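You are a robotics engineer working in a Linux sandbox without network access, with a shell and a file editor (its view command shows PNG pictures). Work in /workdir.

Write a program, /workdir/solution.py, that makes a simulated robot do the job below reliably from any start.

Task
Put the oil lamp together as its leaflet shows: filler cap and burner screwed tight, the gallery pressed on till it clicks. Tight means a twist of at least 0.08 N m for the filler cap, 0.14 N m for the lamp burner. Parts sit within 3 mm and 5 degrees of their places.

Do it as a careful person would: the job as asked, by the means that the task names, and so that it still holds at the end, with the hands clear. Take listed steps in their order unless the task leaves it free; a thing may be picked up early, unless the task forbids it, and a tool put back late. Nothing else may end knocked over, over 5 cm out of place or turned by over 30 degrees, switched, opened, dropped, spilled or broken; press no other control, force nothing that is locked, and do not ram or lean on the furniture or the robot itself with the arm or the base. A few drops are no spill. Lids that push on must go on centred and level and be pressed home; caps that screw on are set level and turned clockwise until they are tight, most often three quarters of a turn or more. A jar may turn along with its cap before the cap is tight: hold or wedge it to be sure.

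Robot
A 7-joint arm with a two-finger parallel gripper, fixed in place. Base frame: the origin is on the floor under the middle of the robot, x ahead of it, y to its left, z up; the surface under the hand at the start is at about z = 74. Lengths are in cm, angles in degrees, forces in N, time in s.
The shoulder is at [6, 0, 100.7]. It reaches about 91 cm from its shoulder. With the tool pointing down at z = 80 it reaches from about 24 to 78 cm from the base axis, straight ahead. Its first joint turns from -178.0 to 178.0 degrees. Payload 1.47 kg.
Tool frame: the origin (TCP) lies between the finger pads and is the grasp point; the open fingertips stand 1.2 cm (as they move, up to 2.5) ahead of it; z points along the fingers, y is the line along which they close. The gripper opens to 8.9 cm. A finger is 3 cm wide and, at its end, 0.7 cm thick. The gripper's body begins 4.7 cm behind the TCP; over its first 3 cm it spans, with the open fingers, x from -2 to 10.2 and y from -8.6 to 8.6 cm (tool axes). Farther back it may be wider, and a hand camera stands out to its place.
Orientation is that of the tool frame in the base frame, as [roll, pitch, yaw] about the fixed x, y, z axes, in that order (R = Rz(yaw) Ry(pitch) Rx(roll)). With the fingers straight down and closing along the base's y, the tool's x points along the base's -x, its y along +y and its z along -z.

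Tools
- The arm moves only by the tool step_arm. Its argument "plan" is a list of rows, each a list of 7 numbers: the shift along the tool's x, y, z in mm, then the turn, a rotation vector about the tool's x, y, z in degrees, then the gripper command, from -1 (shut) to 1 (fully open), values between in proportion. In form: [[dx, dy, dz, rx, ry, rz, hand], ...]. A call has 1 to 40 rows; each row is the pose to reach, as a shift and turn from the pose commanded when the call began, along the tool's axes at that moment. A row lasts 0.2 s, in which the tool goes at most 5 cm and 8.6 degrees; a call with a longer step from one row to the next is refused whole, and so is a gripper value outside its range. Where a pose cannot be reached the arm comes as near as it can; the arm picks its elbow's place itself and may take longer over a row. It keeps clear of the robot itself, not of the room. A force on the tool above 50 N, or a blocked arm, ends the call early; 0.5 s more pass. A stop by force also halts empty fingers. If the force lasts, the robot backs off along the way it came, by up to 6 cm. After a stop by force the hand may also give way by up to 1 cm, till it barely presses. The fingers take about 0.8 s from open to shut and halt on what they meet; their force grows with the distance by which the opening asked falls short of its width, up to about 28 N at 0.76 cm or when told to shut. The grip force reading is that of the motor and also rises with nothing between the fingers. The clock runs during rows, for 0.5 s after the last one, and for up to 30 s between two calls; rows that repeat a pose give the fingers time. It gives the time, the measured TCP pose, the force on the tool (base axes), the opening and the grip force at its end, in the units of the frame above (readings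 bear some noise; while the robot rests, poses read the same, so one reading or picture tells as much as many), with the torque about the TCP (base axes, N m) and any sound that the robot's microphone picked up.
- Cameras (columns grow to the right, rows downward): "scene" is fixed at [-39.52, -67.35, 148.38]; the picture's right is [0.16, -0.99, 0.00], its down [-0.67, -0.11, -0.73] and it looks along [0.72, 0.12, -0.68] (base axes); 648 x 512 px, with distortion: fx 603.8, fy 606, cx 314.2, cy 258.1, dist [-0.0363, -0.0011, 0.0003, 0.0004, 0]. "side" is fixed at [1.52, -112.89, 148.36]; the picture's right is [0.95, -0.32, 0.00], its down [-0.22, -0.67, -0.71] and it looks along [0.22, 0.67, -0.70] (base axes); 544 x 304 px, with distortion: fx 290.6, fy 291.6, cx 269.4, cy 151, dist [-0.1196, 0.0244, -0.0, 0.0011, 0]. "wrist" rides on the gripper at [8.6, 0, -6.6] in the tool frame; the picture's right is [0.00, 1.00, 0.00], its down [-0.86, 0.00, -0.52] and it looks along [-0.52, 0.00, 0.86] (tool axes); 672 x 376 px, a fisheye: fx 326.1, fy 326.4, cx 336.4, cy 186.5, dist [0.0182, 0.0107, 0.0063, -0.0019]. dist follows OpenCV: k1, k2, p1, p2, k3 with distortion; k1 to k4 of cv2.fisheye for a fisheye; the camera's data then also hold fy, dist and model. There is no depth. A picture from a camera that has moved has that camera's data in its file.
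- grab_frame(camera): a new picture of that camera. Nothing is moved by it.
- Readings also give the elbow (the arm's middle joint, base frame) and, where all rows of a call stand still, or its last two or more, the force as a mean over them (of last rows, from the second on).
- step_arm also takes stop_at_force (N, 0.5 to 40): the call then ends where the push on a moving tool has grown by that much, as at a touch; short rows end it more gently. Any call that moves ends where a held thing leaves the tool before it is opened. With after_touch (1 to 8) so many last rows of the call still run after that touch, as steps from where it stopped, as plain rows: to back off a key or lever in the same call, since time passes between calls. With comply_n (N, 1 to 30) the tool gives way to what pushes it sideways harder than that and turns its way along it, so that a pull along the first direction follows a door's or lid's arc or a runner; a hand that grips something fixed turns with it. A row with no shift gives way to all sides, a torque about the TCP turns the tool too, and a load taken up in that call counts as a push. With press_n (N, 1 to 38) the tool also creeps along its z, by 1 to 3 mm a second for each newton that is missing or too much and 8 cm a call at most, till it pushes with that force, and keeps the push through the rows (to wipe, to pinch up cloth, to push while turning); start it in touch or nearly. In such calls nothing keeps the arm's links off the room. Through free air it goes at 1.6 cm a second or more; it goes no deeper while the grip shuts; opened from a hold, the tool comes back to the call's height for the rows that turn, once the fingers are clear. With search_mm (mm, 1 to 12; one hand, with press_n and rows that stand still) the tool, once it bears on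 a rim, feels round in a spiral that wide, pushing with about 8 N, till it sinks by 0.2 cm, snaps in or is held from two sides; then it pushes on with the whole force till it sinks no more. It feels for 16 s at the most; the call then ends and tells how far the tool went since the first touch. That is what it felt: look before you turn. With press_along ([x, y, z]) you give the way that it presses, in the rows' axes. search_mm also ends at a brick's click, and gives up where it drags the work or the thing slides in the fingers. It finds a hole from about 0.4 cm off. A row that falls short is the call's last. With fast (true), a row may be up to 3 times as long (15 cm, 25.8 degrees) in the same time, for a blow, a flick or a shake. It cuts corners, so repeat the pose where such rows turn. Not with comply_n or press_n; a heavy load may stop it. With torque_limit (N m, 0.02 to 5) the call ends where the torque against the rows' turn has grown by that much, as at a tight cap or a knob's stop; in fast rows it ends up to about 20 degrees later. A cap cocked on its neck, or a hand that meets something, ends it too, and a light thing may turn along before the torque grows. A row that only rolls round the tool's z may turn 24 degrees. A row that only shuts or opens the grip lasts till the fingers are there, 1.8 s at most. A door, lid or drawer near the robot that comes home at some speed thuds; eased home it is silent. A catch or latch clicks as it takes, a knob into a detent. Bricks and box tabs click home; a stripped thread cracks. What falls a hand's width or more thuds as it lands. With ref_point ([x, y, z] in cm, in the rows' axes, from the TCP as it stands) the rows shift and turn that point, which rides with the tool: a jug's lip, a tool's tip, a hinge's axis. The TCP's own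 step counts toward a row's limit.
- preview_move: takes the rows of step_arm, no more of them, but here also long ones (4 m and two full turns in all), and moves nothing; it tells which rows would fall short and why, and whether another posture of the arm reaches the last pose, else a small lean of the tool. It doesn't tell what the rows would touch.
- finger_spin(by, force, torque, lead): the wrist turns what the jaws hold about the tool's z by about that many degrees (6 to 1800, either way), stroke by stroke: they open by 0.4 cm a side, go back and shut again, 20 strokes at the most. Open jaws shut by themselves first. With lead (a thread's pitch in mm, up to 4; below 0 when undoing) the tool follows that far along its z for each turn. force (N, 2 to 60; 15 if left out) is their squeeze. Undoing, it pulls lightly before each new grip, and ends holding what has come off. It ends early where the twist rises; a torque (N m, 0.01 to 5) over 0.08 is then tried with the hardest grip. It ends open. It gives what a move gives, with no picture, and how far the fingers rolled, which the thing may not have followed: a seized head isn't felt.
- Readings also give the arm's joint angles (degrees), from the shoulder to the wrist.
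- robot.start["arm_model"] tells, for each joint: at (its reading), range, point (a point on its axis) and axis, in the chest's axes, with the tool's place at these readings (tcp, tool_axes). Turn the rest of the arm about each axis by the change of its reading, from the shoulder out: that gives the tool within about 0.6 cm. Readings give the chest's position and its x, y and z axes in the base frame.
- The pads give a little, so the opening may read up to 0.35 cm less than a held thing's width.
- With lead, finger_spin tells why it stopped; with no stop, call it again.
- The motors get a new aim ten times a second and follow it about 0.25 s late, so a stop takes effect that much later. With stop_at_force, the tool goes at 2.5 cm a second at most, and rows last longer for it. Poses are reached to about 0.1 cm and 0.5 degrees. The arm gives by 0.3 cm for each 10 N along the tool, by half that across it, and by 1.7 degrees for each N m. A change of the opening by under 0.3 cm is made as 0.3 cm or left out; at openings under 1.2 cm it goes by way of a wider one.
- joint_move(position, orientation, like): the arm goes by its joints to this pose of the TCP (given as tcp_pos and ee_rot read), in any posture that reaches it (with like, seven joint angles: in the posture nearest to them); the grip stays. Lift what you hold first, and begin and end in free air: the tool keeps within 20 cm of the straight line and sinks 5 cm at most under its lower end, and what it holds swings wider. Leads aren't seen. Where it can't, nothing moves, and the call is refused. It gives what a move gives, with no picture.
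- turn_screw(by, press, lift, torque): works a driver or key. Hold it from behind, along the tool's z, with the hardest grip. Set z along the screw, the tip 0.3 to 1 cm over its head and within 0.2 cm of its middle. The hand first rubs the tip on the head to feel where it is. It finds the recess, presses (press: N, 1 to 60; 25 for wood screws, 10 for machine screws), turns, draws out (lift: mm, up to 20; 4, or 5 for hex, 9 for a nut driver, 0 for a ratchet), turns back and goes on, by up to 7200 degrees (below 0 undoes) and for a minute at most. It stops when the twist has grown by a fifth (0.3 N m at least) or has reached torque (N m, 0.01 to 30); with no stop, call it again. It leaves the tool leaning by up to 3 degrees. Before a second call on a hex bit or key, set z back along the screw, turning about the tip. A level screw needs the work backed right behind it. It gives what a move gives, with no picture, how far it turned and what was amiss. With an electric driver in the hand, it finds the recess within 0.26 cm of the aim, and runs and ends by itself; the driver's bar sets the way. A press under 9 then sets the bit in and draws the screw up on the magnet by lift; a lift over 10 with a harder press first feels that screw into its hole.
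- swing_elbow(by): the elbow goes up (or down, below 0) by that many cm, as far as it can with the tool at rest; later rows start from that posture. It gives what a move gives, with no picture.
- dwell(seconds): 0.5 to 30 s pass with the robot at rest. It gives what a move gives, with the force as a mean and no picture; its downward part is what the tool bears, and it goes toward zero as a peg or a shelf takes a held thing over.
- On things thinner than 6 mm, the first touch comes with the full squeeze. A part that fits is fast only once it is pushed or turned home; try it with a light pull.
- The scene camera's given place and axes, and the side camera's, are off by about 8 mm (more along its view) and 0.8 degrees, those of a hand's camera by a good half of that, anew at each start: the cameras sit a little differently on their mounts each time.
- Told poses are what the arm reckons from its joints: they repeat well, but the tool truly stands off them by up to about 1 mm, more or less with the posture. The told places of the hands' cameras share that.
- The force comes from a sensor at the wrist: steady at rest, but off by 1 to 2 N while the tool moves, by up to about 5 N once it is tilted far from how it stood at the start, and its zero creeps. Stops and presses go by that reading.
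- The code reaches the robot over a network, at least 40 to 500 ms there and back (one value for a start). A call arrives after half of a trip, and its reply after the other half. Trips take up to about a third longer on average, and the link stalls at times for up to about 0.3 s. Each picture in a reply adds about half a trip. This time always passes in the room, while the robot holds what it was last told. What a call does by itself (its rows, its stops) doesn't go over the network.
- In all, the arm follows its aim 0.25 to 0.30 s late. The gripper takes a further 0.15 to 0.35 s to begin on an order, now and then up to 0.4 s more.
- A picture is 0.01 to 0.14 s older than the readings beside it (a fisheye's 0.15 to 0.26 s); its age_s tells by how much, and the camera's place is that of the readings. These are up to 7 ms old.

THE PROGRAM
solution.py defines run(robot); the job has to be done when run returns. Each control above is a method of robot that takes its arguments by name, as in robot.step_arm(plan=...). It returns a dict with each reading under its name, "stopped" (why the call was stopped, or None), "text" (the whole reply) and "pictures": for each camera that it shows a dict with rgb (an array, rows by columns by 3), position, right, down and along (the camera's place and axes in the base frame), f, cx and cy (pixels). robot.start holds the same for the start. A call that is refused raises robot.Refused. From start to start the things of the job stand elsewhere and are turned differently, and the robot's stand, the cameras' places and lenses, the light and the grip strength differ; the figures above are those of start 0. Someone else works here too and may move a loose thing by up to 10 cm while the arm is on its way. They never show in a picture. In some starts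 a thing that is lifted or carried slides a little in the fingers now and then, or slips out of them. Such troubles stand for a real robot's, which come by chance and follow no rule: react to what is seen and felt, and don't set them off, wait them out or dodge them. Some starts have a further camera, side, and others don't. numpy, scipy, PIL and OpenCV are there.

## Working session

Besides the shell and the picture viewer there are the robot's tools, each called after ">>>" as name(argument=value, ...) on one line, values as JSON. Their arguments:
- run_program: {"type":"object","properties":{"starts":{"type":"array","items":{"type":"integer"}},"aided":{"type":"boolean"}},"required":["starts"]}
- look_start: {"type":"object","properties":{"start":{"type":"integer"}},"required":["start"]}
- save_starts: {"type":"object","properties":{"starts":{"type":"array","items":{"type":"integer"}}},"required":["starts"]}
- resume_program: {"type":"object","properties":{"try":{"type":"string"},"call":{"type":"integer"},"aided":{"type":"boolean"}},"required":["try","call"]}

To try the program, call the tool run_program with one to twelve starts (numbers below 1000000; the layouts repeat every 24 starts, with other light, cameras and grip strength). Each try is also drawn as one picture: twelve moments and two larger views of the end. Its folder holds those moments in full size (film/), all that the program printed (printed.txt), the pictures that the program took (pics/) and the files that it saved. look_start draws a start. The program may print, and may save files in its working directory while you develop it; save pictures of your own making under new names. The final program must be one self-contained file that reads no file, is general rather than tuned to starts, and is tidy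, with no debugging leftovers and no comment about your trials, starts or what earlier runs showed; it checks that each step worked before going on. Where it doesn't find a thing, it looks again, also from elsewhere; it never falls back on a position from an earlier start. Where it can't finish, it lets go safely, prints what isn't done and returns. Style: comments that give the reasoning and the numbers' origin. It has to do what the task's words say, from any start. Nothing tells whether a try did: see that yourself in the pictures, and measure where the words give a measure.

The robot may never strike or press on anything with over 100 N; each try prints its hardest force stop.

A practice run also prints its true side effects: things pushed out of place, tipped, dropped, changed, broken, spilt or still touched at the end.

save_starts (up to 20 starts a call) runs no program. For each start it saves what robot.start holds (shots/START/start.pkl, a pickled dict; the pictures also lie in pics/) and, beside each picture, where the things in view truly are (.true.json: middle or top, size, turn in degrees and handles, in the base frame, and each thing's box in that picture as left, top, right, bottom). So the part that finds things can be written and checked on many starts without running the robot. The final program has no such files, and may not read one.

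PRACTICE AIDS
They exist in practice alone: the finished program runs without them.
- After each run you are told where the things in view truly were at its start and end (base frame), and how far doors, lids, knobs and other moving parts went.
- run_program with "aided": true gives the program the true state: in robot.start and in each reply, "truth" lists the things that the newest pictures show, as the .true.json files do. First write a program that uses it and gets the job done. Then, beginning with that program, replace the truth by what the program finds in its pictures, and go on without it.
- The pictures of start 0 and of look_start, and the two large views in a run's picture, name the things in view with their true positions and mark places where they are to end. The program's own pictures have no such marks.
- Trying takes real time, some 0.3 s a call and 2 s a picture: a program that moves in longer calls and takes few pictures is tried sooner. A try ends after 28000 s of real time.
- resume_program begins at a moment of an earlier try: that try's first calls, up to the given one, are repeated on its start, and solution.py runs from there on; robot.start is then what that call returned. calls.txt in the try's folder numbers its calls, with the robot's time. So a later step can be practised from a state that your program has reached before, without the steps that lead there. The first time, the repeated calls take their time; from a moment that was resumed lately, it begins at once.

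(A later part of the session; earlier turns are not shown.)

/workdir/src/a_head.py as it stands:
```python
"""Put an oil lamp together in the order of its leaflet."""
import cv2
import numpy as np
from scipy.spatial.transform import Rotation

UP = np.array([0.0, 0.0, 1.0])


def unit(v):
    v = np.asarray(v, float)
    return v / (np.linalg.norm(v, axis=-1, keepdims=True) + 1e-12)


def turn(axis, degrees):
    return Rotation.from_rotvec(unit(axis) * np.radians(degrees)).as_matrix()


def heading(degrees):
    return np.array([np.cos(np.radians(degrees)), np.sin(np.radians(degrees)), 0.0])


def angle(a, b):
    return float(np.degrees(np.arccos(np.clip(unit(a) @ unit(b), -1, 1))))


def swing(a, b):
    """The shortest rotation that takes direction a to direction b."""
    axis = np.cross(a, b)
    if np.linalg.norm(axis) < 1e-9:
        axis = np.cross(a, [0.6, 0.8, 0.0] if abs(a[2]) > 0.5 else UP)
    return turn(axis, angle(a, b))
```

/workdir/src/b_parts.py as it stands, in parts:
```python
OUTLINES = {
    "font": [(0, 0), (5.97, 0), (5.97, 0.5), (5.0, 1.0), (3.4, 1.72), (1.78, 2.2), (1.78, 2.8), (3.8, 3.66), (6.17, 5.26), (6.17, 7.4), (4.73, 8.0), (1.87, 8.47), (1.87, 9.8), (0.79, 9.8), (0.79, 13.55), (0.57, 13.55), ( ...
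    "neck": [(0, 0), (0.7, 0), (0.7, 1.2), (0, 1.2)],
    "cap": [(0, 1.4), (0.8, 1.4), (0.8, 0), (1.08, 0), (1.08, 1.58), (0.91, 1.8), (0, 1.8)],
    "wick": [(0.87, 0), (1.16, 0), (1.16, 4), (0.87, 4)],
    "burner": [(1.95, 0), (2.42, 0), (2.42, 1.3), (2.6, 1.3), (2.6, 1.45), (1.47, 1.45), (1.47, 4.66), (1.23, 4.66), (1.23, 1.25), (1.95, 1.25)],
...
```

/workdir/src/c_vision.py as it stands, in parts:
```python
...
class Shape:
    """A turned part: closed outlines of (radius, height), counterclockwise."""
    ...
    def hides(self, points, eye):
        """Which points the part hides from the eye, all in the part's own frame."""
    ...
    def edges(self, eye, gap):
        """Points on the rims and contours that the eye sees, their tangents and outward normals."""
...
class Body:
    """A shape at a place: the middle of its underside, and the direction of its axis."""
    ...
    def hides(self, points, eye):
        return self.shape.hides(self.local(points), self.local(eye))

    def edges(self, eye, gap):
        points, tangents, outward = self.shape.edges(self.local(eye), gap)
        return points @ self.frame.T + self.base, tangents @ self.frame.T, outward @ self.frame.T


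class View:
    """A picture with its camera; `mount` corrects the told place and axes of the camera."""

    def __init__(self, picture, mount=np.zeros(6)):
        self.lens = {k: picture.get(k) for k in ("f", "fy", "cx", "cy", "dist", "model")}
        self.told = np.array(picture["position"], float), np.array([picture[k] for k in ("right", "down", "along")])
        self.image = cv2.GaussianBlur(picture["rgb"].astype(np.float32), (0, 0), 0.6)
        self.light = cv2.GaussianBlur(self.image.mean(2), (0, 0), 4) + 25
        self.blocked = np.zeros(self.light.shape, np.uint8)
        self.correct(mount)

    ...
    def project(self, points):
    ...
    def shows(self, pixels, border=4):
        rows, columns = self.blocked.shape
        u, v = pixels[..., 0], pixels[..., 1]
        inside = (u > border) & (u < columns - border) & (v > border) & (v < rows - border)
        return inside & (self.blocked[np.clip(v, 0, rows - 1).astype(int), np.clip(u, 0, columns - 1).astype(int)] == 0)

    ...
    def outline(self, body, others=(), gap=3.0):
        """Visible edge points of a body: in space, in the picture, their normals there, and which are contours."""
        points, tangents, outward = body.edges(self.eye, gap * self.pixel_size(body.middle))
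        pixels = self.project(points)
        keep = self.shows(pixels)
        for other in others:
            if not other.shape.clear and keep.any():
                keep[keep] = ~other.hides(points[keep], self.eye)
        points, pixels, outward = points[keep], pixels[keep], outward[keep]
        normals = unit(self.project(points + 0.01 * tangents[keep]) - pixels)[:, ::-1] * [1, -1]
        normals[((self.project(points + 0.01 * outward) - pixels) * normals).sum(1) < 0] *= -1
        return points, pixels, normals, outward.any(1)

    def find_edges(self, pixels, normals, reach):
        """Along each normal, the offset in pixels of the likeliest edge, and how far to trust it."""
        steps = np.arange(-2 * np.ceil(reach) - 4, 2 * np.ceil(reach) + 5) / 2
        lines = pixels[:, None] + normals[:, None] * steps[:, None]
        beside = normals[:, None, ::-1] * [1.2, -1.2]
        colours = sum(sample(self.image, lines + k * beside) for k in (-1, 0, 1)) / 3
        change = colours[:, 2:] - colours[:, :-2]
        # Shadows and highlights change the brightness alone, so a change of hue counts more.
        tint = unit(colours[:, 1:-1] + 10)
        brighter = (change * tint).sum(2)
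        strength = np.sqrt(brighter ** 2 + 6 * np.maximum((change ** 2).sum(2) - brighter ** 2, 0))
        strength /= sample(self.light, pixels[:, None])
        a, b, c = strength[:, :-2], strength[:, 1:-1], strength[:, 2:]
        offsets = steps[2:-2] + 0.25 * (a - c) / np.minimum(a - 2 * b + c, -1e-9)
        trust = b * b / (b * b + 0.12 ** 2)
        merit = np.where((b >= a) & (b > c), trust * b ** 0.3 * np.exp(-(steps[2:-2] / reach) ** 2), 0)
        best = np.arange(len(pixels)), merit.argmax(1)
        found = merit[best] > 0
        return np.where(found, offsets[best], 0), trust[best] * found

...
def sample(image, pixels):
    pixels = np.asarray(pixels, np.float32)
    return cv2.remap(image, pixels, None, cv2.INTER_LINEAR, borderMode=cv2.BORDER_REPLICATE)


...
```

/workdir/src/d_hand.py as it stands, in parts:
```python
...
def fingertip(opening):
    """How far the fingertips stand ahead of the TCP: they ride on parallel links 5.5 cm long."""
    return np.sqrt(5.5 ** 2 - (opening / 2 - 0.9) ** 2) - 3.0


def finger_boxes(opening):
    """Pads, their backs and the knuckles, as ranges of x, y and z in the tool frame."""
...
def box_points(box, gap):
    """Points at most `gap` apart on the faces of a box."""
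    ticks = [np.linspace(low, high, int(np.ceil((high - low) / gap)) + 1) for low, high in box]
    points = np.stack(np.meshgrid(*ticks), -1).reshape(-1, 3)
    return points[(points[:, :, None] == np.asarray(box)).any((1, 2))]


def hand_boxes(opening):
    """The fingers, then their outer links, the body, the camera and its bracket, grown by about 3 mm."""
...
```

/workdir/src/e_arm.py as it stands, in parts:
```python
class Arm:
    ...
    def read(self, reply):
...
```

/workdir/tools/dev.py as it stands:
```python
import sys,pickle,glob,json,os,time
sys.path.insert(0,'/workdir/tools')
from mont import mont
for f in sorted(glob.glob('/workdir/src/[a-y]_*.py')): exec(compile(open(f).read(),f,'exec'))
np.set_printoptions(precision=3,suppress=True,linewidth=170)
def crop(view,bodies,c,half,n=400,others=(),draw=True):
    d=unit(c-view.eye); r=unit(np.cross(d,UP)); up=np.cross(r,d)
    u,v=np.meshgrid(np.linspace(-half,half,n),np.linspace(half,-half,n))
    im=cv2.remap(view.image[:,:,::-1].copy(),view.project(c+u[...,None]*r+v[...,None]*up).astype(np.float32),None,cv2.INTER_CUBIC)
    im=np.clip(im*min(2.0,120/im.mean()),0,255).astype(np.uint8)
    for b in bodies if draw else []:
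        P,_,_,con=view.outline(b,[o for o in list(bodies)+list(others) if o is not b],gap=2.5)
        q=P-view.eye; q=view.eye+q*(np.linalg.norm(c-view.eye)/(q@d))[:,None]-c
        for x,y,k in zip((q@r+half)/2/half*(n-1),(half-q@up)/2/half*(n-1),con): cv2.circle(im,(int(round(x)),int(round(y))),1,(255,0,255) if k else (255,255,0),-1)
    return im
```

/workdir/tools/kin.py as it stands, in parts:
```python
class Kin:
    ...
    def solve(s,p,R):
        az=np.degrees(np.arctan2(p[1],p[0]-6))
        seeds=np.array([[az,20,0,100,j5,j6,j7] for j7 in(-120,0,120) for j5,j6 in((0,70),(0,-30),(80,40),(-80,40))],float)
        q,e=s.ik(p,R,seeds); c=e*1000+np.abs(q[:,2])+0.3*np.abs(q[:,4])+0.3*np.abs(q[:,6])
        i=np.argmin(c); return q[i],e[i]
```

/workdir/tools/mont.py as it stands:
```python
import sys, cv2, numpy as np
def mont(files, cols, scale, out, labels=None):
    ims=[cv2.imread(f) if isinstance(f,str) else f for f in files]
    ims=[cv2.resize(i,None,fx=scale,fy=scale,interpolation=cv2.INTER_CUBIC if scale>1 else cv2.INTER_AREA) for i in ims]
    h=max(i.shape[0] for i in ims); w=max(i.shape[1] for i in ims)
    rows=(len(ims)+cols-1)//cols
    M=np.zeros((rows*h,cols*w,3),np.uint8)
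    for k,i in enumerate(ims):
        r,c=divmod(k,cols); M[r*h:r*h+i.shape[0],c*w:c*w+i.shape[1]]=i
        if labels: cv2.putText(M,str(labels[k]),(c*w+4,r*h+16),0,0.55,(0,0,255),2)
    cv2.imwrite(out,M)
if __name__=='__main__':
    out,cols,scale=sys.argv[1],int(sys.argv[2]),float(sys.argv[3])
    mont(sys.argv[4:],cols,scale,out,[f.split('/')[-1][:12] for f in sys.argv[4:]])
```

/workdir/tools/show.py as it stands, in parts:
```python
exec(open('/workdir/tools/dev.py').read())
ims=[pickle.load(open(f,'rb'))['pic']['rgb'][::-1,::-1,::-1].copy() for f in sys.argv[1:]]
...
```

View /workdir/v/a.png

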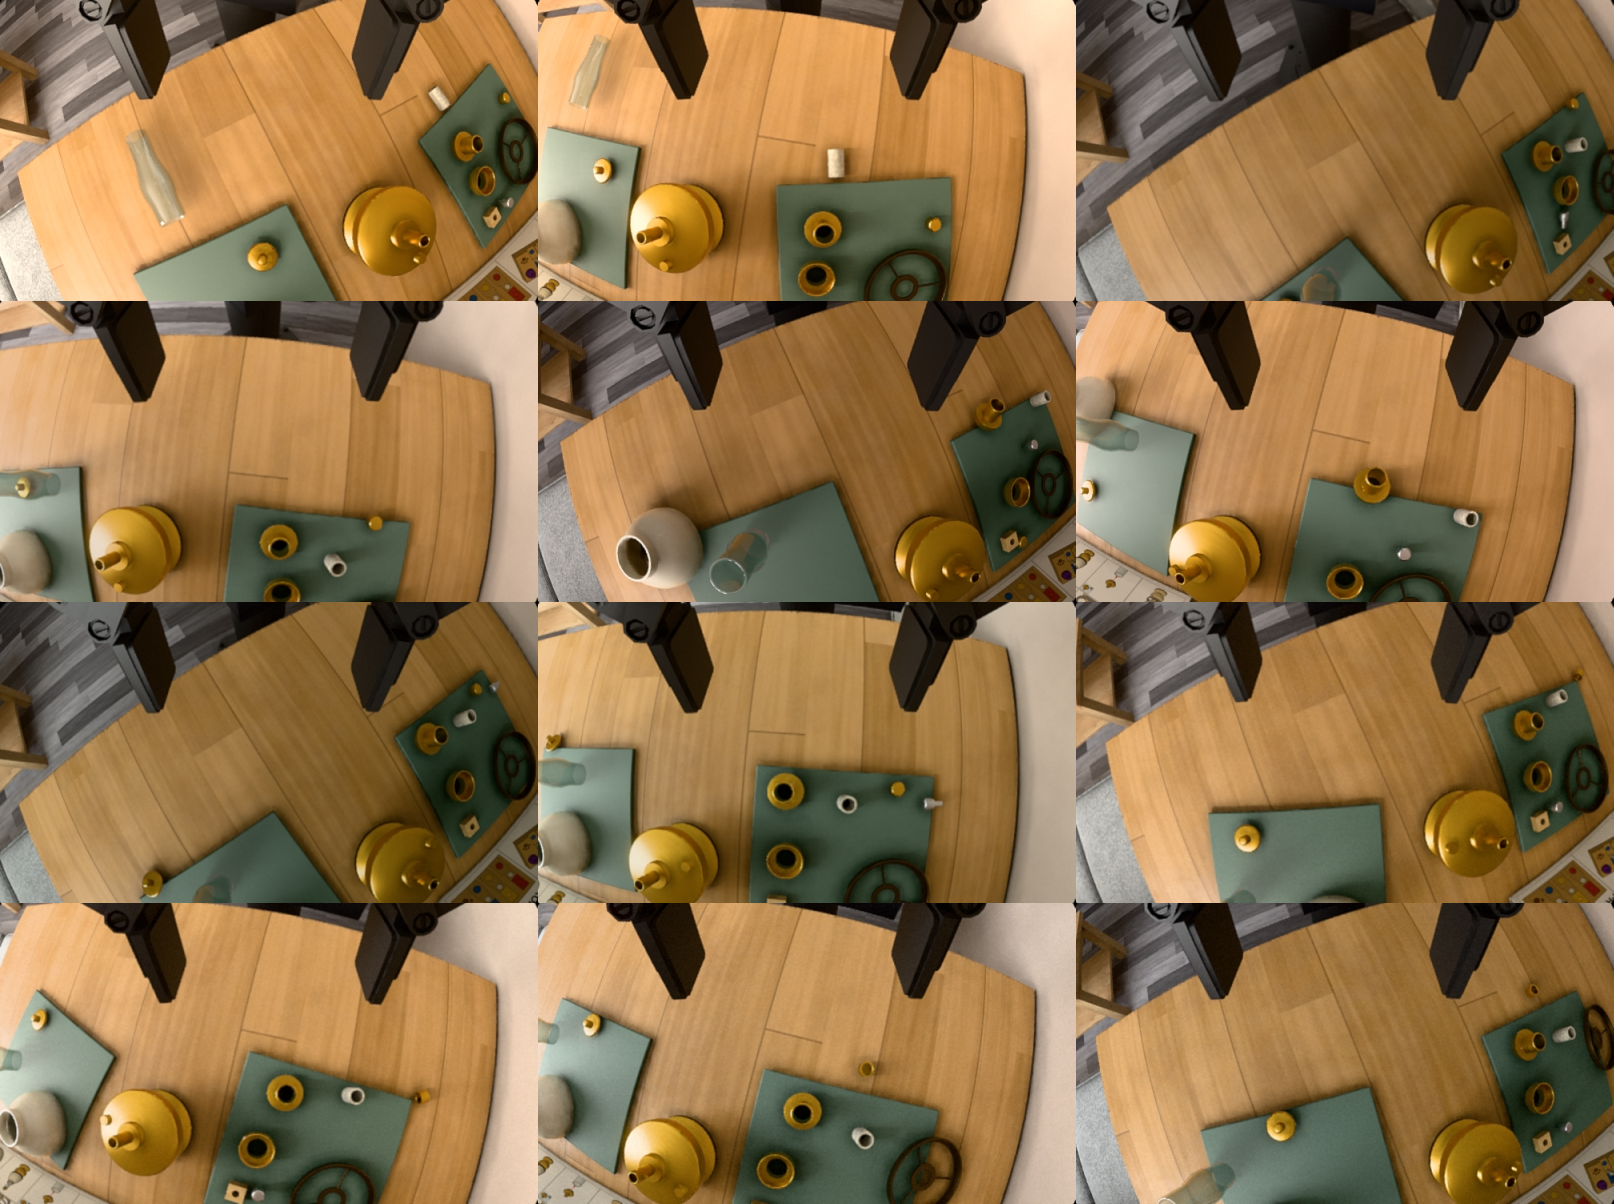

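```bash
cd /workdir; cat >> tools/dev.py <<'EOF'
def load(run):
    d=pickle.load(open(f'/workdir/runs/{run}/survey.pkl','rb')); d['T']={n.split()[-1] if 'board' not in n and 'leaflet' not in n else n:t for n,t in d['truth'].items()}; return d
def mkview(s,mount=np.zeros(6)):
    v=View(s['pic'],mount)
    for b in hand_boxes(s['w'])[:6]:
        cv2.fillConvexPoly(v.blocked,cv2.convexHull(np.round(v.project(box_points(b,1)@s['R'].T+s['p'])).astype(np.int32)),1)
    return v
RUNS=sorted(os.path.basename(os.path.dirname(f)) for f in glob.glob('/workdir/runs/02[01]_*/survey.pkl'))
EOF
cat > /tmp/k.py <<'EOF'
exec(open('/workdir/tools/dev.py').read())
S={n:Shape(o) for n,o in OUTLINES.items()}
rng=np.random.default_rng(0)
cols=dict(wood=(40,110,200),green=(0,160,0),font=(0,220,255),burner=(0,160,255),cap=(0,0,255),wick=(255,0,0),shade=(255,160,0),spreader=(255,0,255),ring=(0,0,0),chimney=(120,120,120))
P=[np.full((520,520,3),255,np.uint8) for _ in range(3)]
for run in RUNS:
    d=load(run); T=d['T']
    for s in d['shots']:
        v=mkview(s); L=np.log(v.image+12)
        f=np.array(T['font']['centre']); toward=unit(np.r_[np.array([6,0])-f[:2],0]); side=np.cross(UP,toward)
        def feats(pts):
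            px=v.project(pts); px=px[v.shows(px)]
            if len(px)==0: return np.zeros((0,3))
            l=sample(L,px[None])[0]; return np.c_[l[:,0]-l[:,1],l[:,2]-l[:,1],l[:,1]]
        w=feats(np.r_[f[:2],74]+toward*rng.uniform(10,25,(200,1))+side*rng.uniform(-35,35,(200,1)))
        if len(w)<30: continue
        ref=np.median(w,0); out={'wood':w[:12]}
        out['green']=np.concatenate([feats(np.r_[T[b]['centre'][:2],75]+np.c_[rng.uniform(-9,9,(6,2)),np.zeros(6)]) for b in ('shade board','burner board') if b in T])
        for n in cols:
            if n in T and T[n]['tilt']==0:
                c=np.array(T[n]['centre']); 
                if n=='ring': a=rng.uniform(0,7,6); pts=c+6.4*np.c_[np.cos(a),np.sin(a),0*a]
                else: pts=c+rng.uniform(-1,1,(5,3))*S[n].radius*[.45,.45,.2]
                out[n]=feats(pts)
        for n,F in out.items():
            for x,x0 in zip(F-ref,F):
                cv2.circle(P[0],(int(260+x[0]*300),int(300-x[1]*220)),1,cols[n],-1)
                cv2.circle(P[1],(int(260+x[0]*300),int(200-x[2]*130)),1,cols[n],-1)
                cv2.circle(P[2],(int(160+x0[0]*300),int(100-x0[1]*220)),1,cols[n],-1)
for k in np.arange(-2,2,0.2):
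    for p,x0,y0,sy in zip(P,(260,260,160),(300,200,100),(220,130,220)):
        cv2.putText(p,f'{k:.1f}',(int(x0+k*300)-10,515),0,.35,(0,0,0)); cv2.putText(p,f'{k:.1f}',(0,int(y0-k*sy)+4),0,.35,(0,0,0))
mont(P,3,1,'v/a.png',['u,v rel','u,L rel','u,v abs'])
EOF
python3 /tmp/k.py
```

```text
(no output)
```

View /workdir/v/a.png

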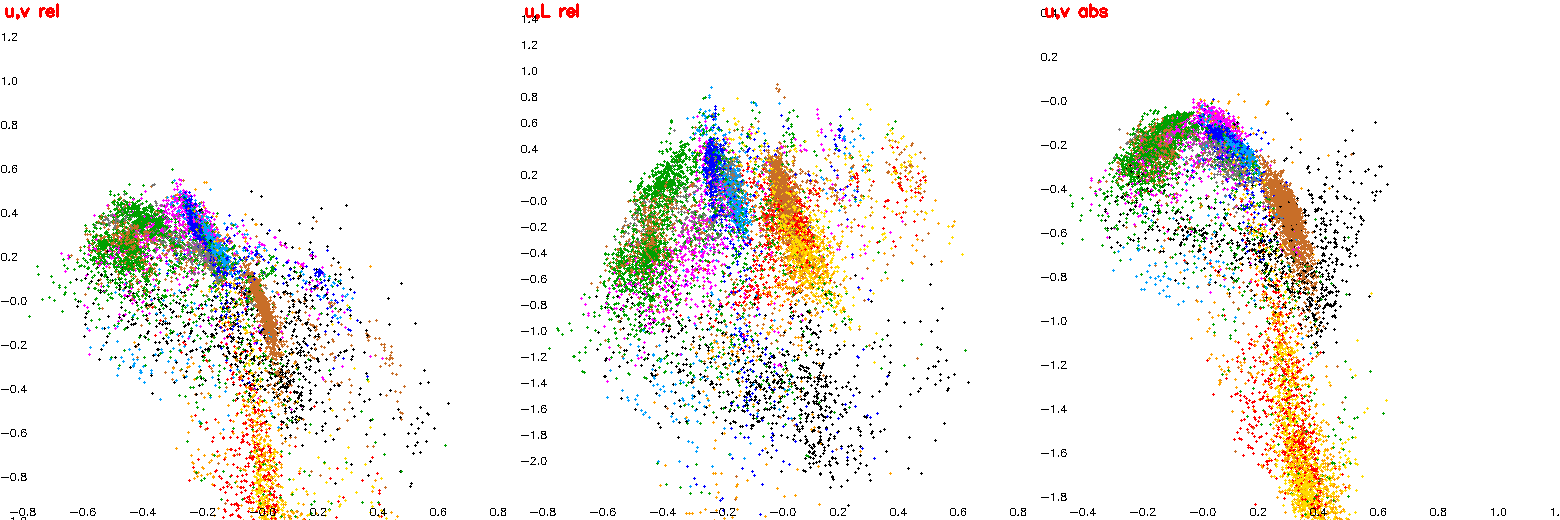

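```bash
cd /workdir; cat > /tmp/k.py <<'EOF'
exec(open('/workdir/tools/dev.py').read())
ims=[]
for run,n,h in [('021_start24','cap',2),('021_start17','cap',2),('021_start18','cap',2),('021_start22','cap',2),('021_start23','wick',3),('021_start14','spreader',3),('021_start14','cover',3.5),('021_start29','chimney',9)]:
    d=load(run); c=np.array(d['T'][n]['centre']); V=[mkview(s) for s in d['shots']]
    V=[v for v in V if v.shows(v.project(c),15)]; V.sort(key=lambda v:np.linalg.norm(v.eye-c))
    row=[crop(v,[],c,h,190) for v in V[:4]]; ims+=row+[row[0]*0]*(4-len(row))
mont(ims,8,1,'v/a.png')
EOF
python3 /tmp/k.py
```

```text
(no output)
```

View /workdir/v/a.png

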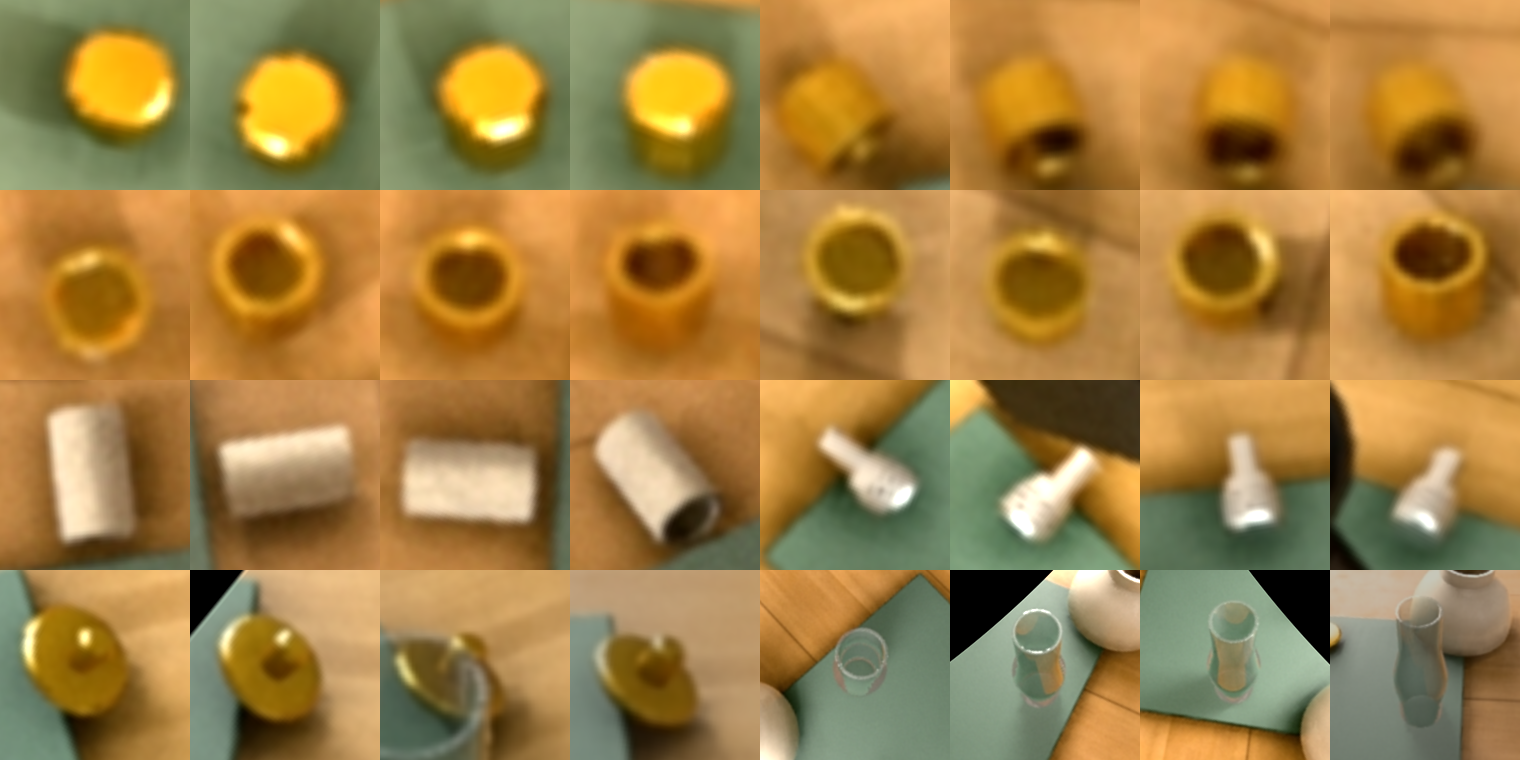

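```bash
cd /workdir; cat > src/c_vision.py.new <<'EOF'


class View:
    """A picture with its camera; `mount` corrects the told place and axes of the camera."""

    def __init__(self, picture, mount=np.zeros(6)):
        self.lens = {k: picture.get(k) for k in ("f", "fy", "cx", "cy", "dist", "model")}
        self.told = np.array(picture["position"], float), np.array([picture[k] for k in ("right", "down", "along")])
        self.image = blur(picture["rgb"].astype(np.float32), 0.6)
        self.light = blur(self.image.mean(2), 4) + 25
        self.blocked = np.zeros(self.light.shape, np.uint8)
        self.correct(mount)

    def correct(self, mount):
        position, axes = self.told
        self.eye = position + mount[:3] @ axes
        self.axes = Rotation.from_rotvec(mount[3:]).as_matrix().T @ axes

    def project(self, points):
        x, y, z = np.moveaxis((points - self.eye) @ self.axes.T, -1, 0)
        k = self.lens["dist"]
        if self.lens["model"] == "fisheye":
            r = np.sqrt(x * x + y * y) + 1e-9
            theta = np.minimum(np.arctan2(r, z), 1.5)
            t = theta * theta
            scale = theta * (1 + t * (k[0] + t * (k[1] + t * (k[2] + t * k[3])))) / r
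        else:
            z = np.maximum(z, 1e-3)
            t = np.minimum((x * x + y * y) / (z * z), 2.0)
            scale = (1 + t * (k[0] + t * k[1])) / z
        return np.stack([self.lens["f"] * x * scale + self.lens["cx"], self.lens["fy"] * y * scale + self.lens["cy"]], -1)

    def block(self, points):
        """Ignore the pixels that a convex thing with these points covers."""
        cv2.fillConvexPoly(self.blocked, cv2.convexHull(np.round(self.project(points)).astype(np.int32)), 1)

    def shows(self, pixels, border=4):
        rows, columns = self.blocked.shape
        u, v = pixels[..., 0], pixels[..., 1]
        inside = (u > border) & (u < columns - border) & (v > border) & (v < rows - border)
        return inside & (self.blocked[np.clip(v, 0, rows - 1).astype(int), np.clip(u, 0, columns - 1).astype(int)] == 0)

    def pixel_size(self, point):
        return np.linalg.norm(point - self.eye) / self.lens["f"]

    @cached_property
    def materials(self):
        """For each material, how much each pixel looks like it (0 to 1).

        Colour ratios don't change with the exposure; the table's wood serves as the colour chart.
        """
        logs = np.log(self.image + 12)
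        red, blue, level = logs[..., 0] - logs[..., 1], logs[..., 2] - logs[..., 1], logs[..., 1].copy()
        wooden = (np.abs(red - 0.3) < 0.12) & (np.abs(blue + 0.55) < 0.27) & (level > 3.8)
        if wooden.mean() > 0.05:
            red -= np.median(red[wooden]) - 0.3
        level -= np.median(level[wooden] if wooden.mean() > 0.05 else level)

        def above(x, limit, width):
            return np.clip((x - limit) / width + 0.5, 0, 1)

        lit, brass = above(level, -1.05, 0.3), above(-blue, 0.92, 0.2) * above(red, 0.0, 0.1)
        return {"brass": brass, "dark": 1 - lit, "green": above(-red, 0.03, 0.06) * lit * above(blue, -0.6, 0.2),
                "wood": above(red, 0.21, 0.05) * (1 - brass) * lit,
                "pale": above(red, -0.06, 0.06) * above(-red, -0.22, 0.04) * above(blue, -0.42, 0.1) * lit}

    @cached_property
    def lines(self):
        """Cosine and sine of twice the direction of edges, scaled by how far they stand out from texture."""
        tint = unit(self.image + 10).astype(np.float32)
        changes = []
        for order in ((1, 0), (0, 1)):
            change = cv2.Sobel(self.image, cv2.CV_32F, *order, scale=1 / 8) / self.light[..., None]
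            brighter = (change * tint).sum(2, keepdims=True) * tint
            changes.append(brighter + HUE_WEIGHT * (change - brighter))
        x, y = changes
        xx, yy, xy = (x * x).sum(2), (y * y).sum(2), (x * y).sum(2)
        field = np.dstack([xx - yy, 2 * xy]) / (xx + yy + FAINT_EDGE ** 2)[..., None]
        return blur(field, 0.8) - 0.7 * blur(field, 4)

    def outline(self, body, others=(), gap=3.0):
        """Visible edge points of a body: in space, in the picture, their normals there, and which are contours."""
        points, tangents, outward = body.edges(self.eye, gap * self.pixel_size(body.middle))
        pixels = self.project(points)
        keep = self.shows(pixels)
        keep[keep] = ~self.hidden(points[keep], others)
        points, pixels, outward = points[keep], pixels[keep], outward[keep]
        normals = unit(self.project(points + 0.01 * tangents[keep]) - pixels)[:, ::-1] * [1, -1]
        normals[((self.project(points + 0.01 * outward) - pixels) * normals).sum(1) < 0] *= -1
        return points, pixels, normals, outward.any(1)

    def hidden(self, points, bodies):
        hidden = np.zeros(len(points), bool)
        for body in bodies:
            if not body.shape.clear:
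                hidden |= body.hides(points, self.eye)
        return hidden

    def agreement(self, pixels, normals):
        """For each point: about 0.5 where an edge runs across its normal, 0 on plain or cluttered ground."""
        x, y = normals.T
        found = sample(self.lines, pixels)
        return found[..., 0] * (x * x - y * y) + found[..., 1] * 2 * x * y

    def find_edges(self, pixels, normals, reach):
        """Along each normal, the offset in pixels of the likeliest edge, and how far to trust it."""
        steps = np.arange(-2 * np.ceil(reach) - 4, 2 * np.ceil(reach) + 5) / 2
        lines = pixels[:, None] + normals[:, None] * steps[:, None]
        beside = normals[:, None, ::-1] * [1.2, -1.2]
        colours = sum(sample(self.image, lines + k * beside) for k in (-1, 0, 1)) / 3
        change = colours[:, 2:] - colours[:, :-2]
        brighter = (change * unit(colours[:, 1:-1] + 10)).sum(2)
        strength = np.sqrt(brighter ** 2 + HUE_WEIGHT ** 2 * np.maximum((change ** 2).sum(2) - brighter ** 2, 0))
        strength /= sample(self.light, pixels[:, None])
        a, b, c = strength[:, :-2], strength[:, 1:-1], strength[:, 2:]
        offsets = steps[2:-2] + 0.25 * (a - c) / np.minimum(a - 2 * b + c, -1e-9)
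        trust = b * b / (b * b + FAINT_EDGE ** 2)
        merit = np.where((b >= a) & (b > c), trust * b ** 0.3 * np.exp(-(steps[2:-2] / reach) ** 2), 0)
        best = np.arange(len(pixels)), merit.argmax(1)
        found = merit[best] > 0
        return np.where(found, offsets[best], 0), trust[best] * found

    def equations(self, body, others, reach):
        """Edge points of a body, their pixels of offset for each cm along x, y and z, the offsets, and weights."""
        points, pixels, normals, _ = self.outline(body, others)
        if len(points) < 5:
            return np.zeros((0, 3)), np.zeros((0, 3)), np.zeros(0), np.zeros(0)
        offsets, trust = self.find_edges(pixels, normals, reach)
        moved = self.project(points[:, None] + 0.01 * np.eye(3))
        lever = ((moved - pixels[:, None]) * normals[:, None]).sum(2) / 0.01
        # Neighbouring edge points err alike, so each counts as good to one pixel only.
        return points, lever, offsets, trust / (1 + (offsets / (0.45 * reach)) ** 2)


def blur(image, sigma):
    return cv2.GaussianBlur(image, (0, 0), sigma)


def sample(image, pixels):
    """The image at an array of pixel places."""
    grid = np.asarray(pixels, np.float32).reshape(-1, max(pixels.shape[-2], 1), 2)
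    if not grid.size:
        return np.zeros(pixels.shape[:-1] + image.shape[2:])
    values = cv2.remap(image, grid, None, cv2.INTER_LINEAR, borderMode=cv2.BORDER_REPLICATE)
    return values.reshape(pixels.shape[:-1] + image.shape[2:])


def without(bodies, *left_out):
    return [body for body in bodies if all(body is not other for other in left_out)]


def fit(bodies, views, others=(), slack=(1, 1, 1, 20, 20), axes=np.eye(3), reaches=(5, 3, 2, 2)):
    """Move bodies as one till their edges meet those in the views.

    `slack` is how far they may be off: cm along the columns of `axes`, then degrees about the first two.
    """
    prior = np.diag(1 / np.r_[slack[:3], np.radians(slack[3:])] ** 2)
    total = np.zeros(5)
    for reach in reaches:
        normal, right, middle = prior.copy(), -prior @ total, bodies[0].middle
        for view, body in product(views, bodies):
            points, lever, offsets, weights = view.equations(body, [*others, *without(bodies, body)], reach)
            rows = np.c_[lever @ axes, np.cross(points - middle, lever) @ axes[:, :2]]
            normal += rows.T @ (rows * weights[:, None])
            right += rows.T @ (offsets * weights)
        step = np.linalg.solve(normal, right)
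        total += step
        rotation = Rotation.from_rotvec(axes[:, :2] @ step[3:]).as_matrix()
        bodies = [body.moved(rotation, middle - rotation @ middle + axes @ step[:3]) for body in bodies]
    return bodies


def scan(body, shifts, views, others=()):
    """How well the views' edges bear out the body, for each of these shifts of it."""
    total, count = np.zeros(len(shifts)), 20
    for view in views:
        points, _, normals, _ = view.outline(body, others, gap=3.0 if len(shifts) == 1 else 2.5 + body.shape.bound)
        total += view.agreement(view.project(points + shifts[:, None]), normals).sum(1)
        count += len(points)
    return total / count


def support(body, views, others=()):
    return scan(body, np.zeros((1, 3)), views, others)[0]


def calibrate(mount, bodies, views, reaches):
    """Fit the hand camera's mount together with the places of upright bodies, the first of them on the table.

    The mount's error turns with the hand and the bodies don't, which tells the two apart.
    """
    prior = np.diag(1 / np.r_[[0.35] * 3, np.radians([0.4] * 3), 5, 5, 0.3, [5] * (3 * len(bodies) - 3)] ** 2)
    for reach in reaches:
        normal, right = prior.copy(), -prior[:, :9] @ np.r_[mount, 0, 0, bodies[0].base[2] - TABLE]
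        for view, (k, body) in product(views, enumerate(bodies)):
            points, lever, offsets, weights = view.equations(body, without(bodies, body), reach)
            rows = np.zeros((len(points), len(prior)))
            rows[:, :6] = -np.c_[lever @ view.axes.T, np.cross(points - view.eye, lever) @ view.axes.T]
            rows[:, 6 + 3 * k:9 + 3 * k] = lever
            # The arm's own error is common to a whole view, so that many points are worth no more than 40.
            weights = weights * min(1, 40 / (len(points) + 1))
            normal += rows.T @ (rows * weights[:, None])
            right += rows.T @ (offsets * weights)
        step = np.linalg.solve(normal, right)
        mount = mount + step[:6]
        bodies = [body.moved(np.eye(3), shift) for body, shift in zip(bodies, step[6:].reshape(-1, 3))]
        for view in views:
            view.correct(mount)
    return mount, bodies
EOF
python3 - <<'EOF'
s=open('/workdir/src/c_vision.py').read()
open('/workdir/src/b_shape.py','w').write(s[:s.index('\n\nclass View:')])
n=open('/workdir/src/c_vision.py.new').read()
n='''

# Shadows and highlights change the brightness alone, so a change of hue counts more.
HUE_WEIGHT = 2.45
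# A change from one pixel to the next, as a share of the light there, that wood grain doesn't reach.
FAINT_EDGE = 0.1
'''+n
open('/workdir/src/c_vision.py','w').write(n)
s=open('/workdir/src/a_head.py').read()
s=s.replace('import cv2\n','from functools import cached_property\nfrom itertools import product\n\nimport cv2\n').replace('UP = np.array([0.0, 0.0, 1.0])\n','UP = np.array([0.0, 0.0, 1.0])\nTABLE = 74.0\n')
open('/workdir/src/a_head.py','w').write(s)
EOF
rm src/c_vision.py.new; git init -q . 2>/dev/null; printf 'runs\nshots\npics\nv\nstart0\n' > .gitignore; git add -A >/dev/null 2>&1; git -c user.name=x -c user.email=x@x commit -qm wip; 
cat > /tmp/k.py <<'EOF'
exec(open('/workdir/tools/dev.py').read())
S={n:Shape(o) for n,o in OUTLINES.items()}
for run in RUNS:
    d=load(run); T=d['T']; V=[mkview(s) for s in d['shots']]; t=time.time()
    f=np.r_[T['font']['centre'][:2],74]
    m,(b,)=calibrate(np.zeros(6),[Body(S['font'],f+[.4,-.3,0])],V,(12,8,5,3,2,2))
    B=[b]+[Body(S[n],np.array(T[n]['centre'])-UP*S[n].height/2) for n in ('shade','burner','gallery','cap','wick') if T[n]['tilt']==0]
    m2,B2=calibrate(m,B,V,(4,3,2,2))
    print(run,m[:3],np.degrees(m[3:]),b.base-f,'|',m2[:3]-m[:3],np.degrees(m2[3:]-m[3:]),B2[0].base-f,np.abs([x.base-y.base for x,y in zip(B2[1:],B[1:])]).max(0).round(2),round(support(B2[0],V),2))
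EOF
python3 /tmp/k.py | sed 's/  */ /g'; cat v/mount1.pkl >/dev/null
```

```text
020_start0 [ 0.271 0.426 -0.355] [-0.05 -0.291 0.015] [-0.013 -0.063 0.04 ] | [ 0.02 -0.085 0.062] [-0.219 -0.025 -0.008] [-0.031 -0.056 0.041] [0.09 0.12 0.11] 0.38
020_start1 [ 0. -0.049 -0.115] [0.336 0.284 0.104] [-0.026 0.015 0.078] | [ 0.048 -0.254 0.099] [-0.497 -0.072 -0.023] [-0.035 0.012 0.066] [0.07 0.05 0.1 ] 0.4
020_start10 [-0.053 0.292 0.618] [ 0.165 -0.051 0.218] [ 0. -0.002 0.117] | [ 0.019 -0.106 0.113] [-0.225 -0.03 -0.052] [-0.003 -0.007 0.076] [0.08 0.14 0.16] 0.36
020_start11 [-0.027 0.191 -0.191] [0.101 0.66 0.165] [ 0.037 -0.029 0.142] | [ 0.02 -0.121 0.101] [-0.258 -0.004 -0.017] [ 0.032 -0.03 0.096] [0.02 0.04 0.13] 0.39
020_start2 [-0.193 0.083 0.471] [ 0.107 0.669 -0.308] [0.046 0.01 0.117] | [ 0.026 -0.116 0.14 ] [-0.237 -0.049 -0.042] [0.045 0.014 0.046] [0.02 0.1 0.13] 0.37
020_start3 [ 0.034 0.521 -0.125] [ 0.131 -0.058 -0.008] [ 0.062 -0.063 0.137] | [-0.045 -0.002 0.093] [-0.057 0.082 0.024] [ 0.034 -0.059 0.102] [0.06 0.11 0.13] 0.38
020_start4 [ 0.222 -0.02 -0.038] [-0.047 0.305 -0.233] [-0.021 0.089 0.053] | [ 0.011 -0.228 0.128] [-0.468 -0.012 0.006] [-0.036 0.091 0.017] [0.03 0.11 0.11] 0.39
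020_start5 [0.484 0.353 0.311] [-0.128 -0.03 -0.022] [0.063 0.067 0.2 ] | [ 0.118 -0.043 0.043] [-0.195 -0.165 -0.028] [0.018 0.105 0.197] [0.12 0.12 0.26] 0.37
020_start6 [0.025 0.252 0.228] [0.12 0.019 0.169] [-0.041 -0.101 0.099] | [-0.023 -0.105 0.074] [-0.231 0.053 -0.025] [-0.052 -0.108 0.078] [0.07 0.14 0.14] 0.38
020_start7 [ 0.22 -0.065 -0.854] [ 0.714 -0.393 -0.091] [0.003 0.061 0.132] | [ 0.028 -0.338 0.116] [-0.656 -0.062 -0.032] [-0.02 0.07 0.146] [0.06 0.08 0.16] 0.37
020_start8 [-0.548 -0.085 0.58 ] [ 0.014 -0.083 0.103] [-0.012 0.061 0.081] | [-0.027 -0.121 0.109] [-0.263 0.032 -0. ] [-0.017 0.048 0.031] [0.16 0.04 0.13] 0.38
020_start9 [-0.09 0.233 0.773] [ 0.303 -0.106 -0.086] [ 0.055 -0.004 0.175] | [ 0.002 -0.199 0.106] [-0.382 -0.007 -0.03 ] [ 0.054 -0.006 0.116] [0.03 0.1 0.24] 0.37
021_start13 [-0.191 -0.033 -0.097] [ 0.069 -0.753 0.117] [ 0.037 -0.079 -0.003] | [-0.065 0.035 -0.045] [-0.03 0.059 0.045] [-0.011 -0.041 0.055] [0.1 0.09 0.09] 0.38
021_start14 [-0.195 0.185 -0.589] [-0.363 0.11 0.086] [ 0.013 -0.099 0.093] | [-0.009 0.11 0.005] [0.168 0.037 0.022] [-0.007 -0.114 0.105] [0.06 0.13 0.1 ] 0.38
021_start17 [ 0.095 -0.157 -1.17 ] [ 0.157 0.189 -0.304] [ 0.046 -0.034 -0.014] | [-0.031 0.014 -0.123] [-0.063 0.058 -0.016] [-0.002 -0.019 0.092] [0.09 0.03 0.14] 0.38
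021_start18 [-0.168 -0.38 0.259] [-0.366 -0.211 -0.118] [ 0.102 -0.099 0.087] | [-0.025 0.181 0.102] [ 0.329 0.035 -0.025] [ 0.089 -0.099 0.042] [0.06 0.15 0.07] 0.37
021_start21 [ 0.102 0.316 -0.545] [ 0.389 -0.063 -0.408] [-0.017 -0.02 0.126] | [ 0.03 0.023 -0.029] [-0.029 -0.055 -0.013] [-0.035 0.005 0.177] [0.05 0.06 0.31] 0.38
021_start22 [-0.437 -0.215 0.332] [-0.229 0.248 -0.114] [ 0.077 -0.043 0.041] | [-0.004 0.084 -0.009] [ 0.09 -0.001 -0.017] [ 0.047 -0.039 0.078] [0.05 0.08 0.1 ] 0.39
021_start23 [-0.268 -0.053 -0.248] [-0.066 0.232 0.018] [-0.041 -0.125 0.083] | [0.011 0.056 0. ] [ 0.078 -0.021 -0.013] [-0.055 -0.123 0.09 ] [0.08 0.1 0.1 ] 0.36
021_start24 [-0.322 -0.09 -0.02 ] [-0.29 -0.207 -0.371] [ 0.088 -0.023 0.04 ] | [-0.022 0.002 -0.031] [-0.093 0.018 -0.013] [0.05 0.008 0.101] [0.1 0.09 0.15] 0.39
021_start28 [-0.557 -0.035 0.188] [-0.068 0.144 -0.116] [ 0.129 0.032 -0.01 ] | [-0.084 0.051 -0.053] [-0.003 0.086 -0.017] [0.096 0.071 0.07 ] [0.1 0.17 0.1 ] 0.37
021_start29 [0.451 0.355 0.073] [ 0.023 -0.027 0.17 ] [-0.006 -0.034 0.011] | [0.021 0.082 0.028] [ 0.064 -0.017 -0.018] [-0.041 -0.027 0.007] [0.09 0.1 0.13] 0.38
021_start33 [0.039 0.205 0.026] [-0.399 -0.178 -0.03 ] [ 0.14 -0.083 0.159] | [ 0.003 0.187 -0.031] [ 0.282 -0.001 -0.006] [ 0.115 -0.086 0.222] [0.1 0.09 0.24] 0.38bash: git: command not found
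```

```bash
cd /workdir; cat > /tmp/k.py <<'EOF'
exec(open('/workdir/tools/dev.py').read())
S={n:Shape(o) for n,o in OUTLINES.items()}
ims=[];M={}
for run in RUNS:
    d=load(run); T=d['T']; V=[mkview(s) for s in d['shots']]; t=time.time()
    f=np.r_[T['font']['centre'][:2],74]
    m,(b,)=calibrate(np.zeros(6),[Body(S['font'],f+[.4,-.3,0])],V,(12,8,5,3,2,2))
    B=[b]+[Body(S[n],np.array(T[n]['centre'])-UP*S[n].height/2) for n in ('shade','burner','gallery','cap','wick') if T[n]['tilt']==0]
    m2,B2=calibrate(m,B,V,(4,3,2,2)); M[run]=m2
    if run.startswith('021') and len(ims)<10:
        s=d['shots'][4]; v=V[4]; w=s['w']
        for sg in (1,-1):
            c=s['p']+s['R']@[0,sg*(w/2+.3),fingertip(w)-1]
            px=v.project(c); im=np.clip((v.image/255)**0.6*255,0,255).astype(np.uint8)[:,:,::-1]; x0,y0=int(px[0])-50,int(px[1])-60
            im=cv2.resize(im[y0:y0+100,x0:x0+100],None,fx=3.2,fy=3.2,interpolation=cv2.INTER_CUBIC)
            bx=finger_boxes(w)[0 if sg>0 else 3]; P=box_points(bx,0.25); P=P[(P[:,:,None]==bx).any(2).sum(1)>=2]
            for q in v.project(P@s['R'].T+s['p']): cv2.circle(im,(int((q[0]-x0+.5)*3.2),int((q[1]-y0+.5)*3.2)),1,(255,0,255),-1)
            ims.append(im)
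pickle.dump(M,open('v/mounts.pkl','wb'))
mont(ims,5,1,'v/a.png')
EOF
python3 /tmp/k.py
```

```text
(no output)
```

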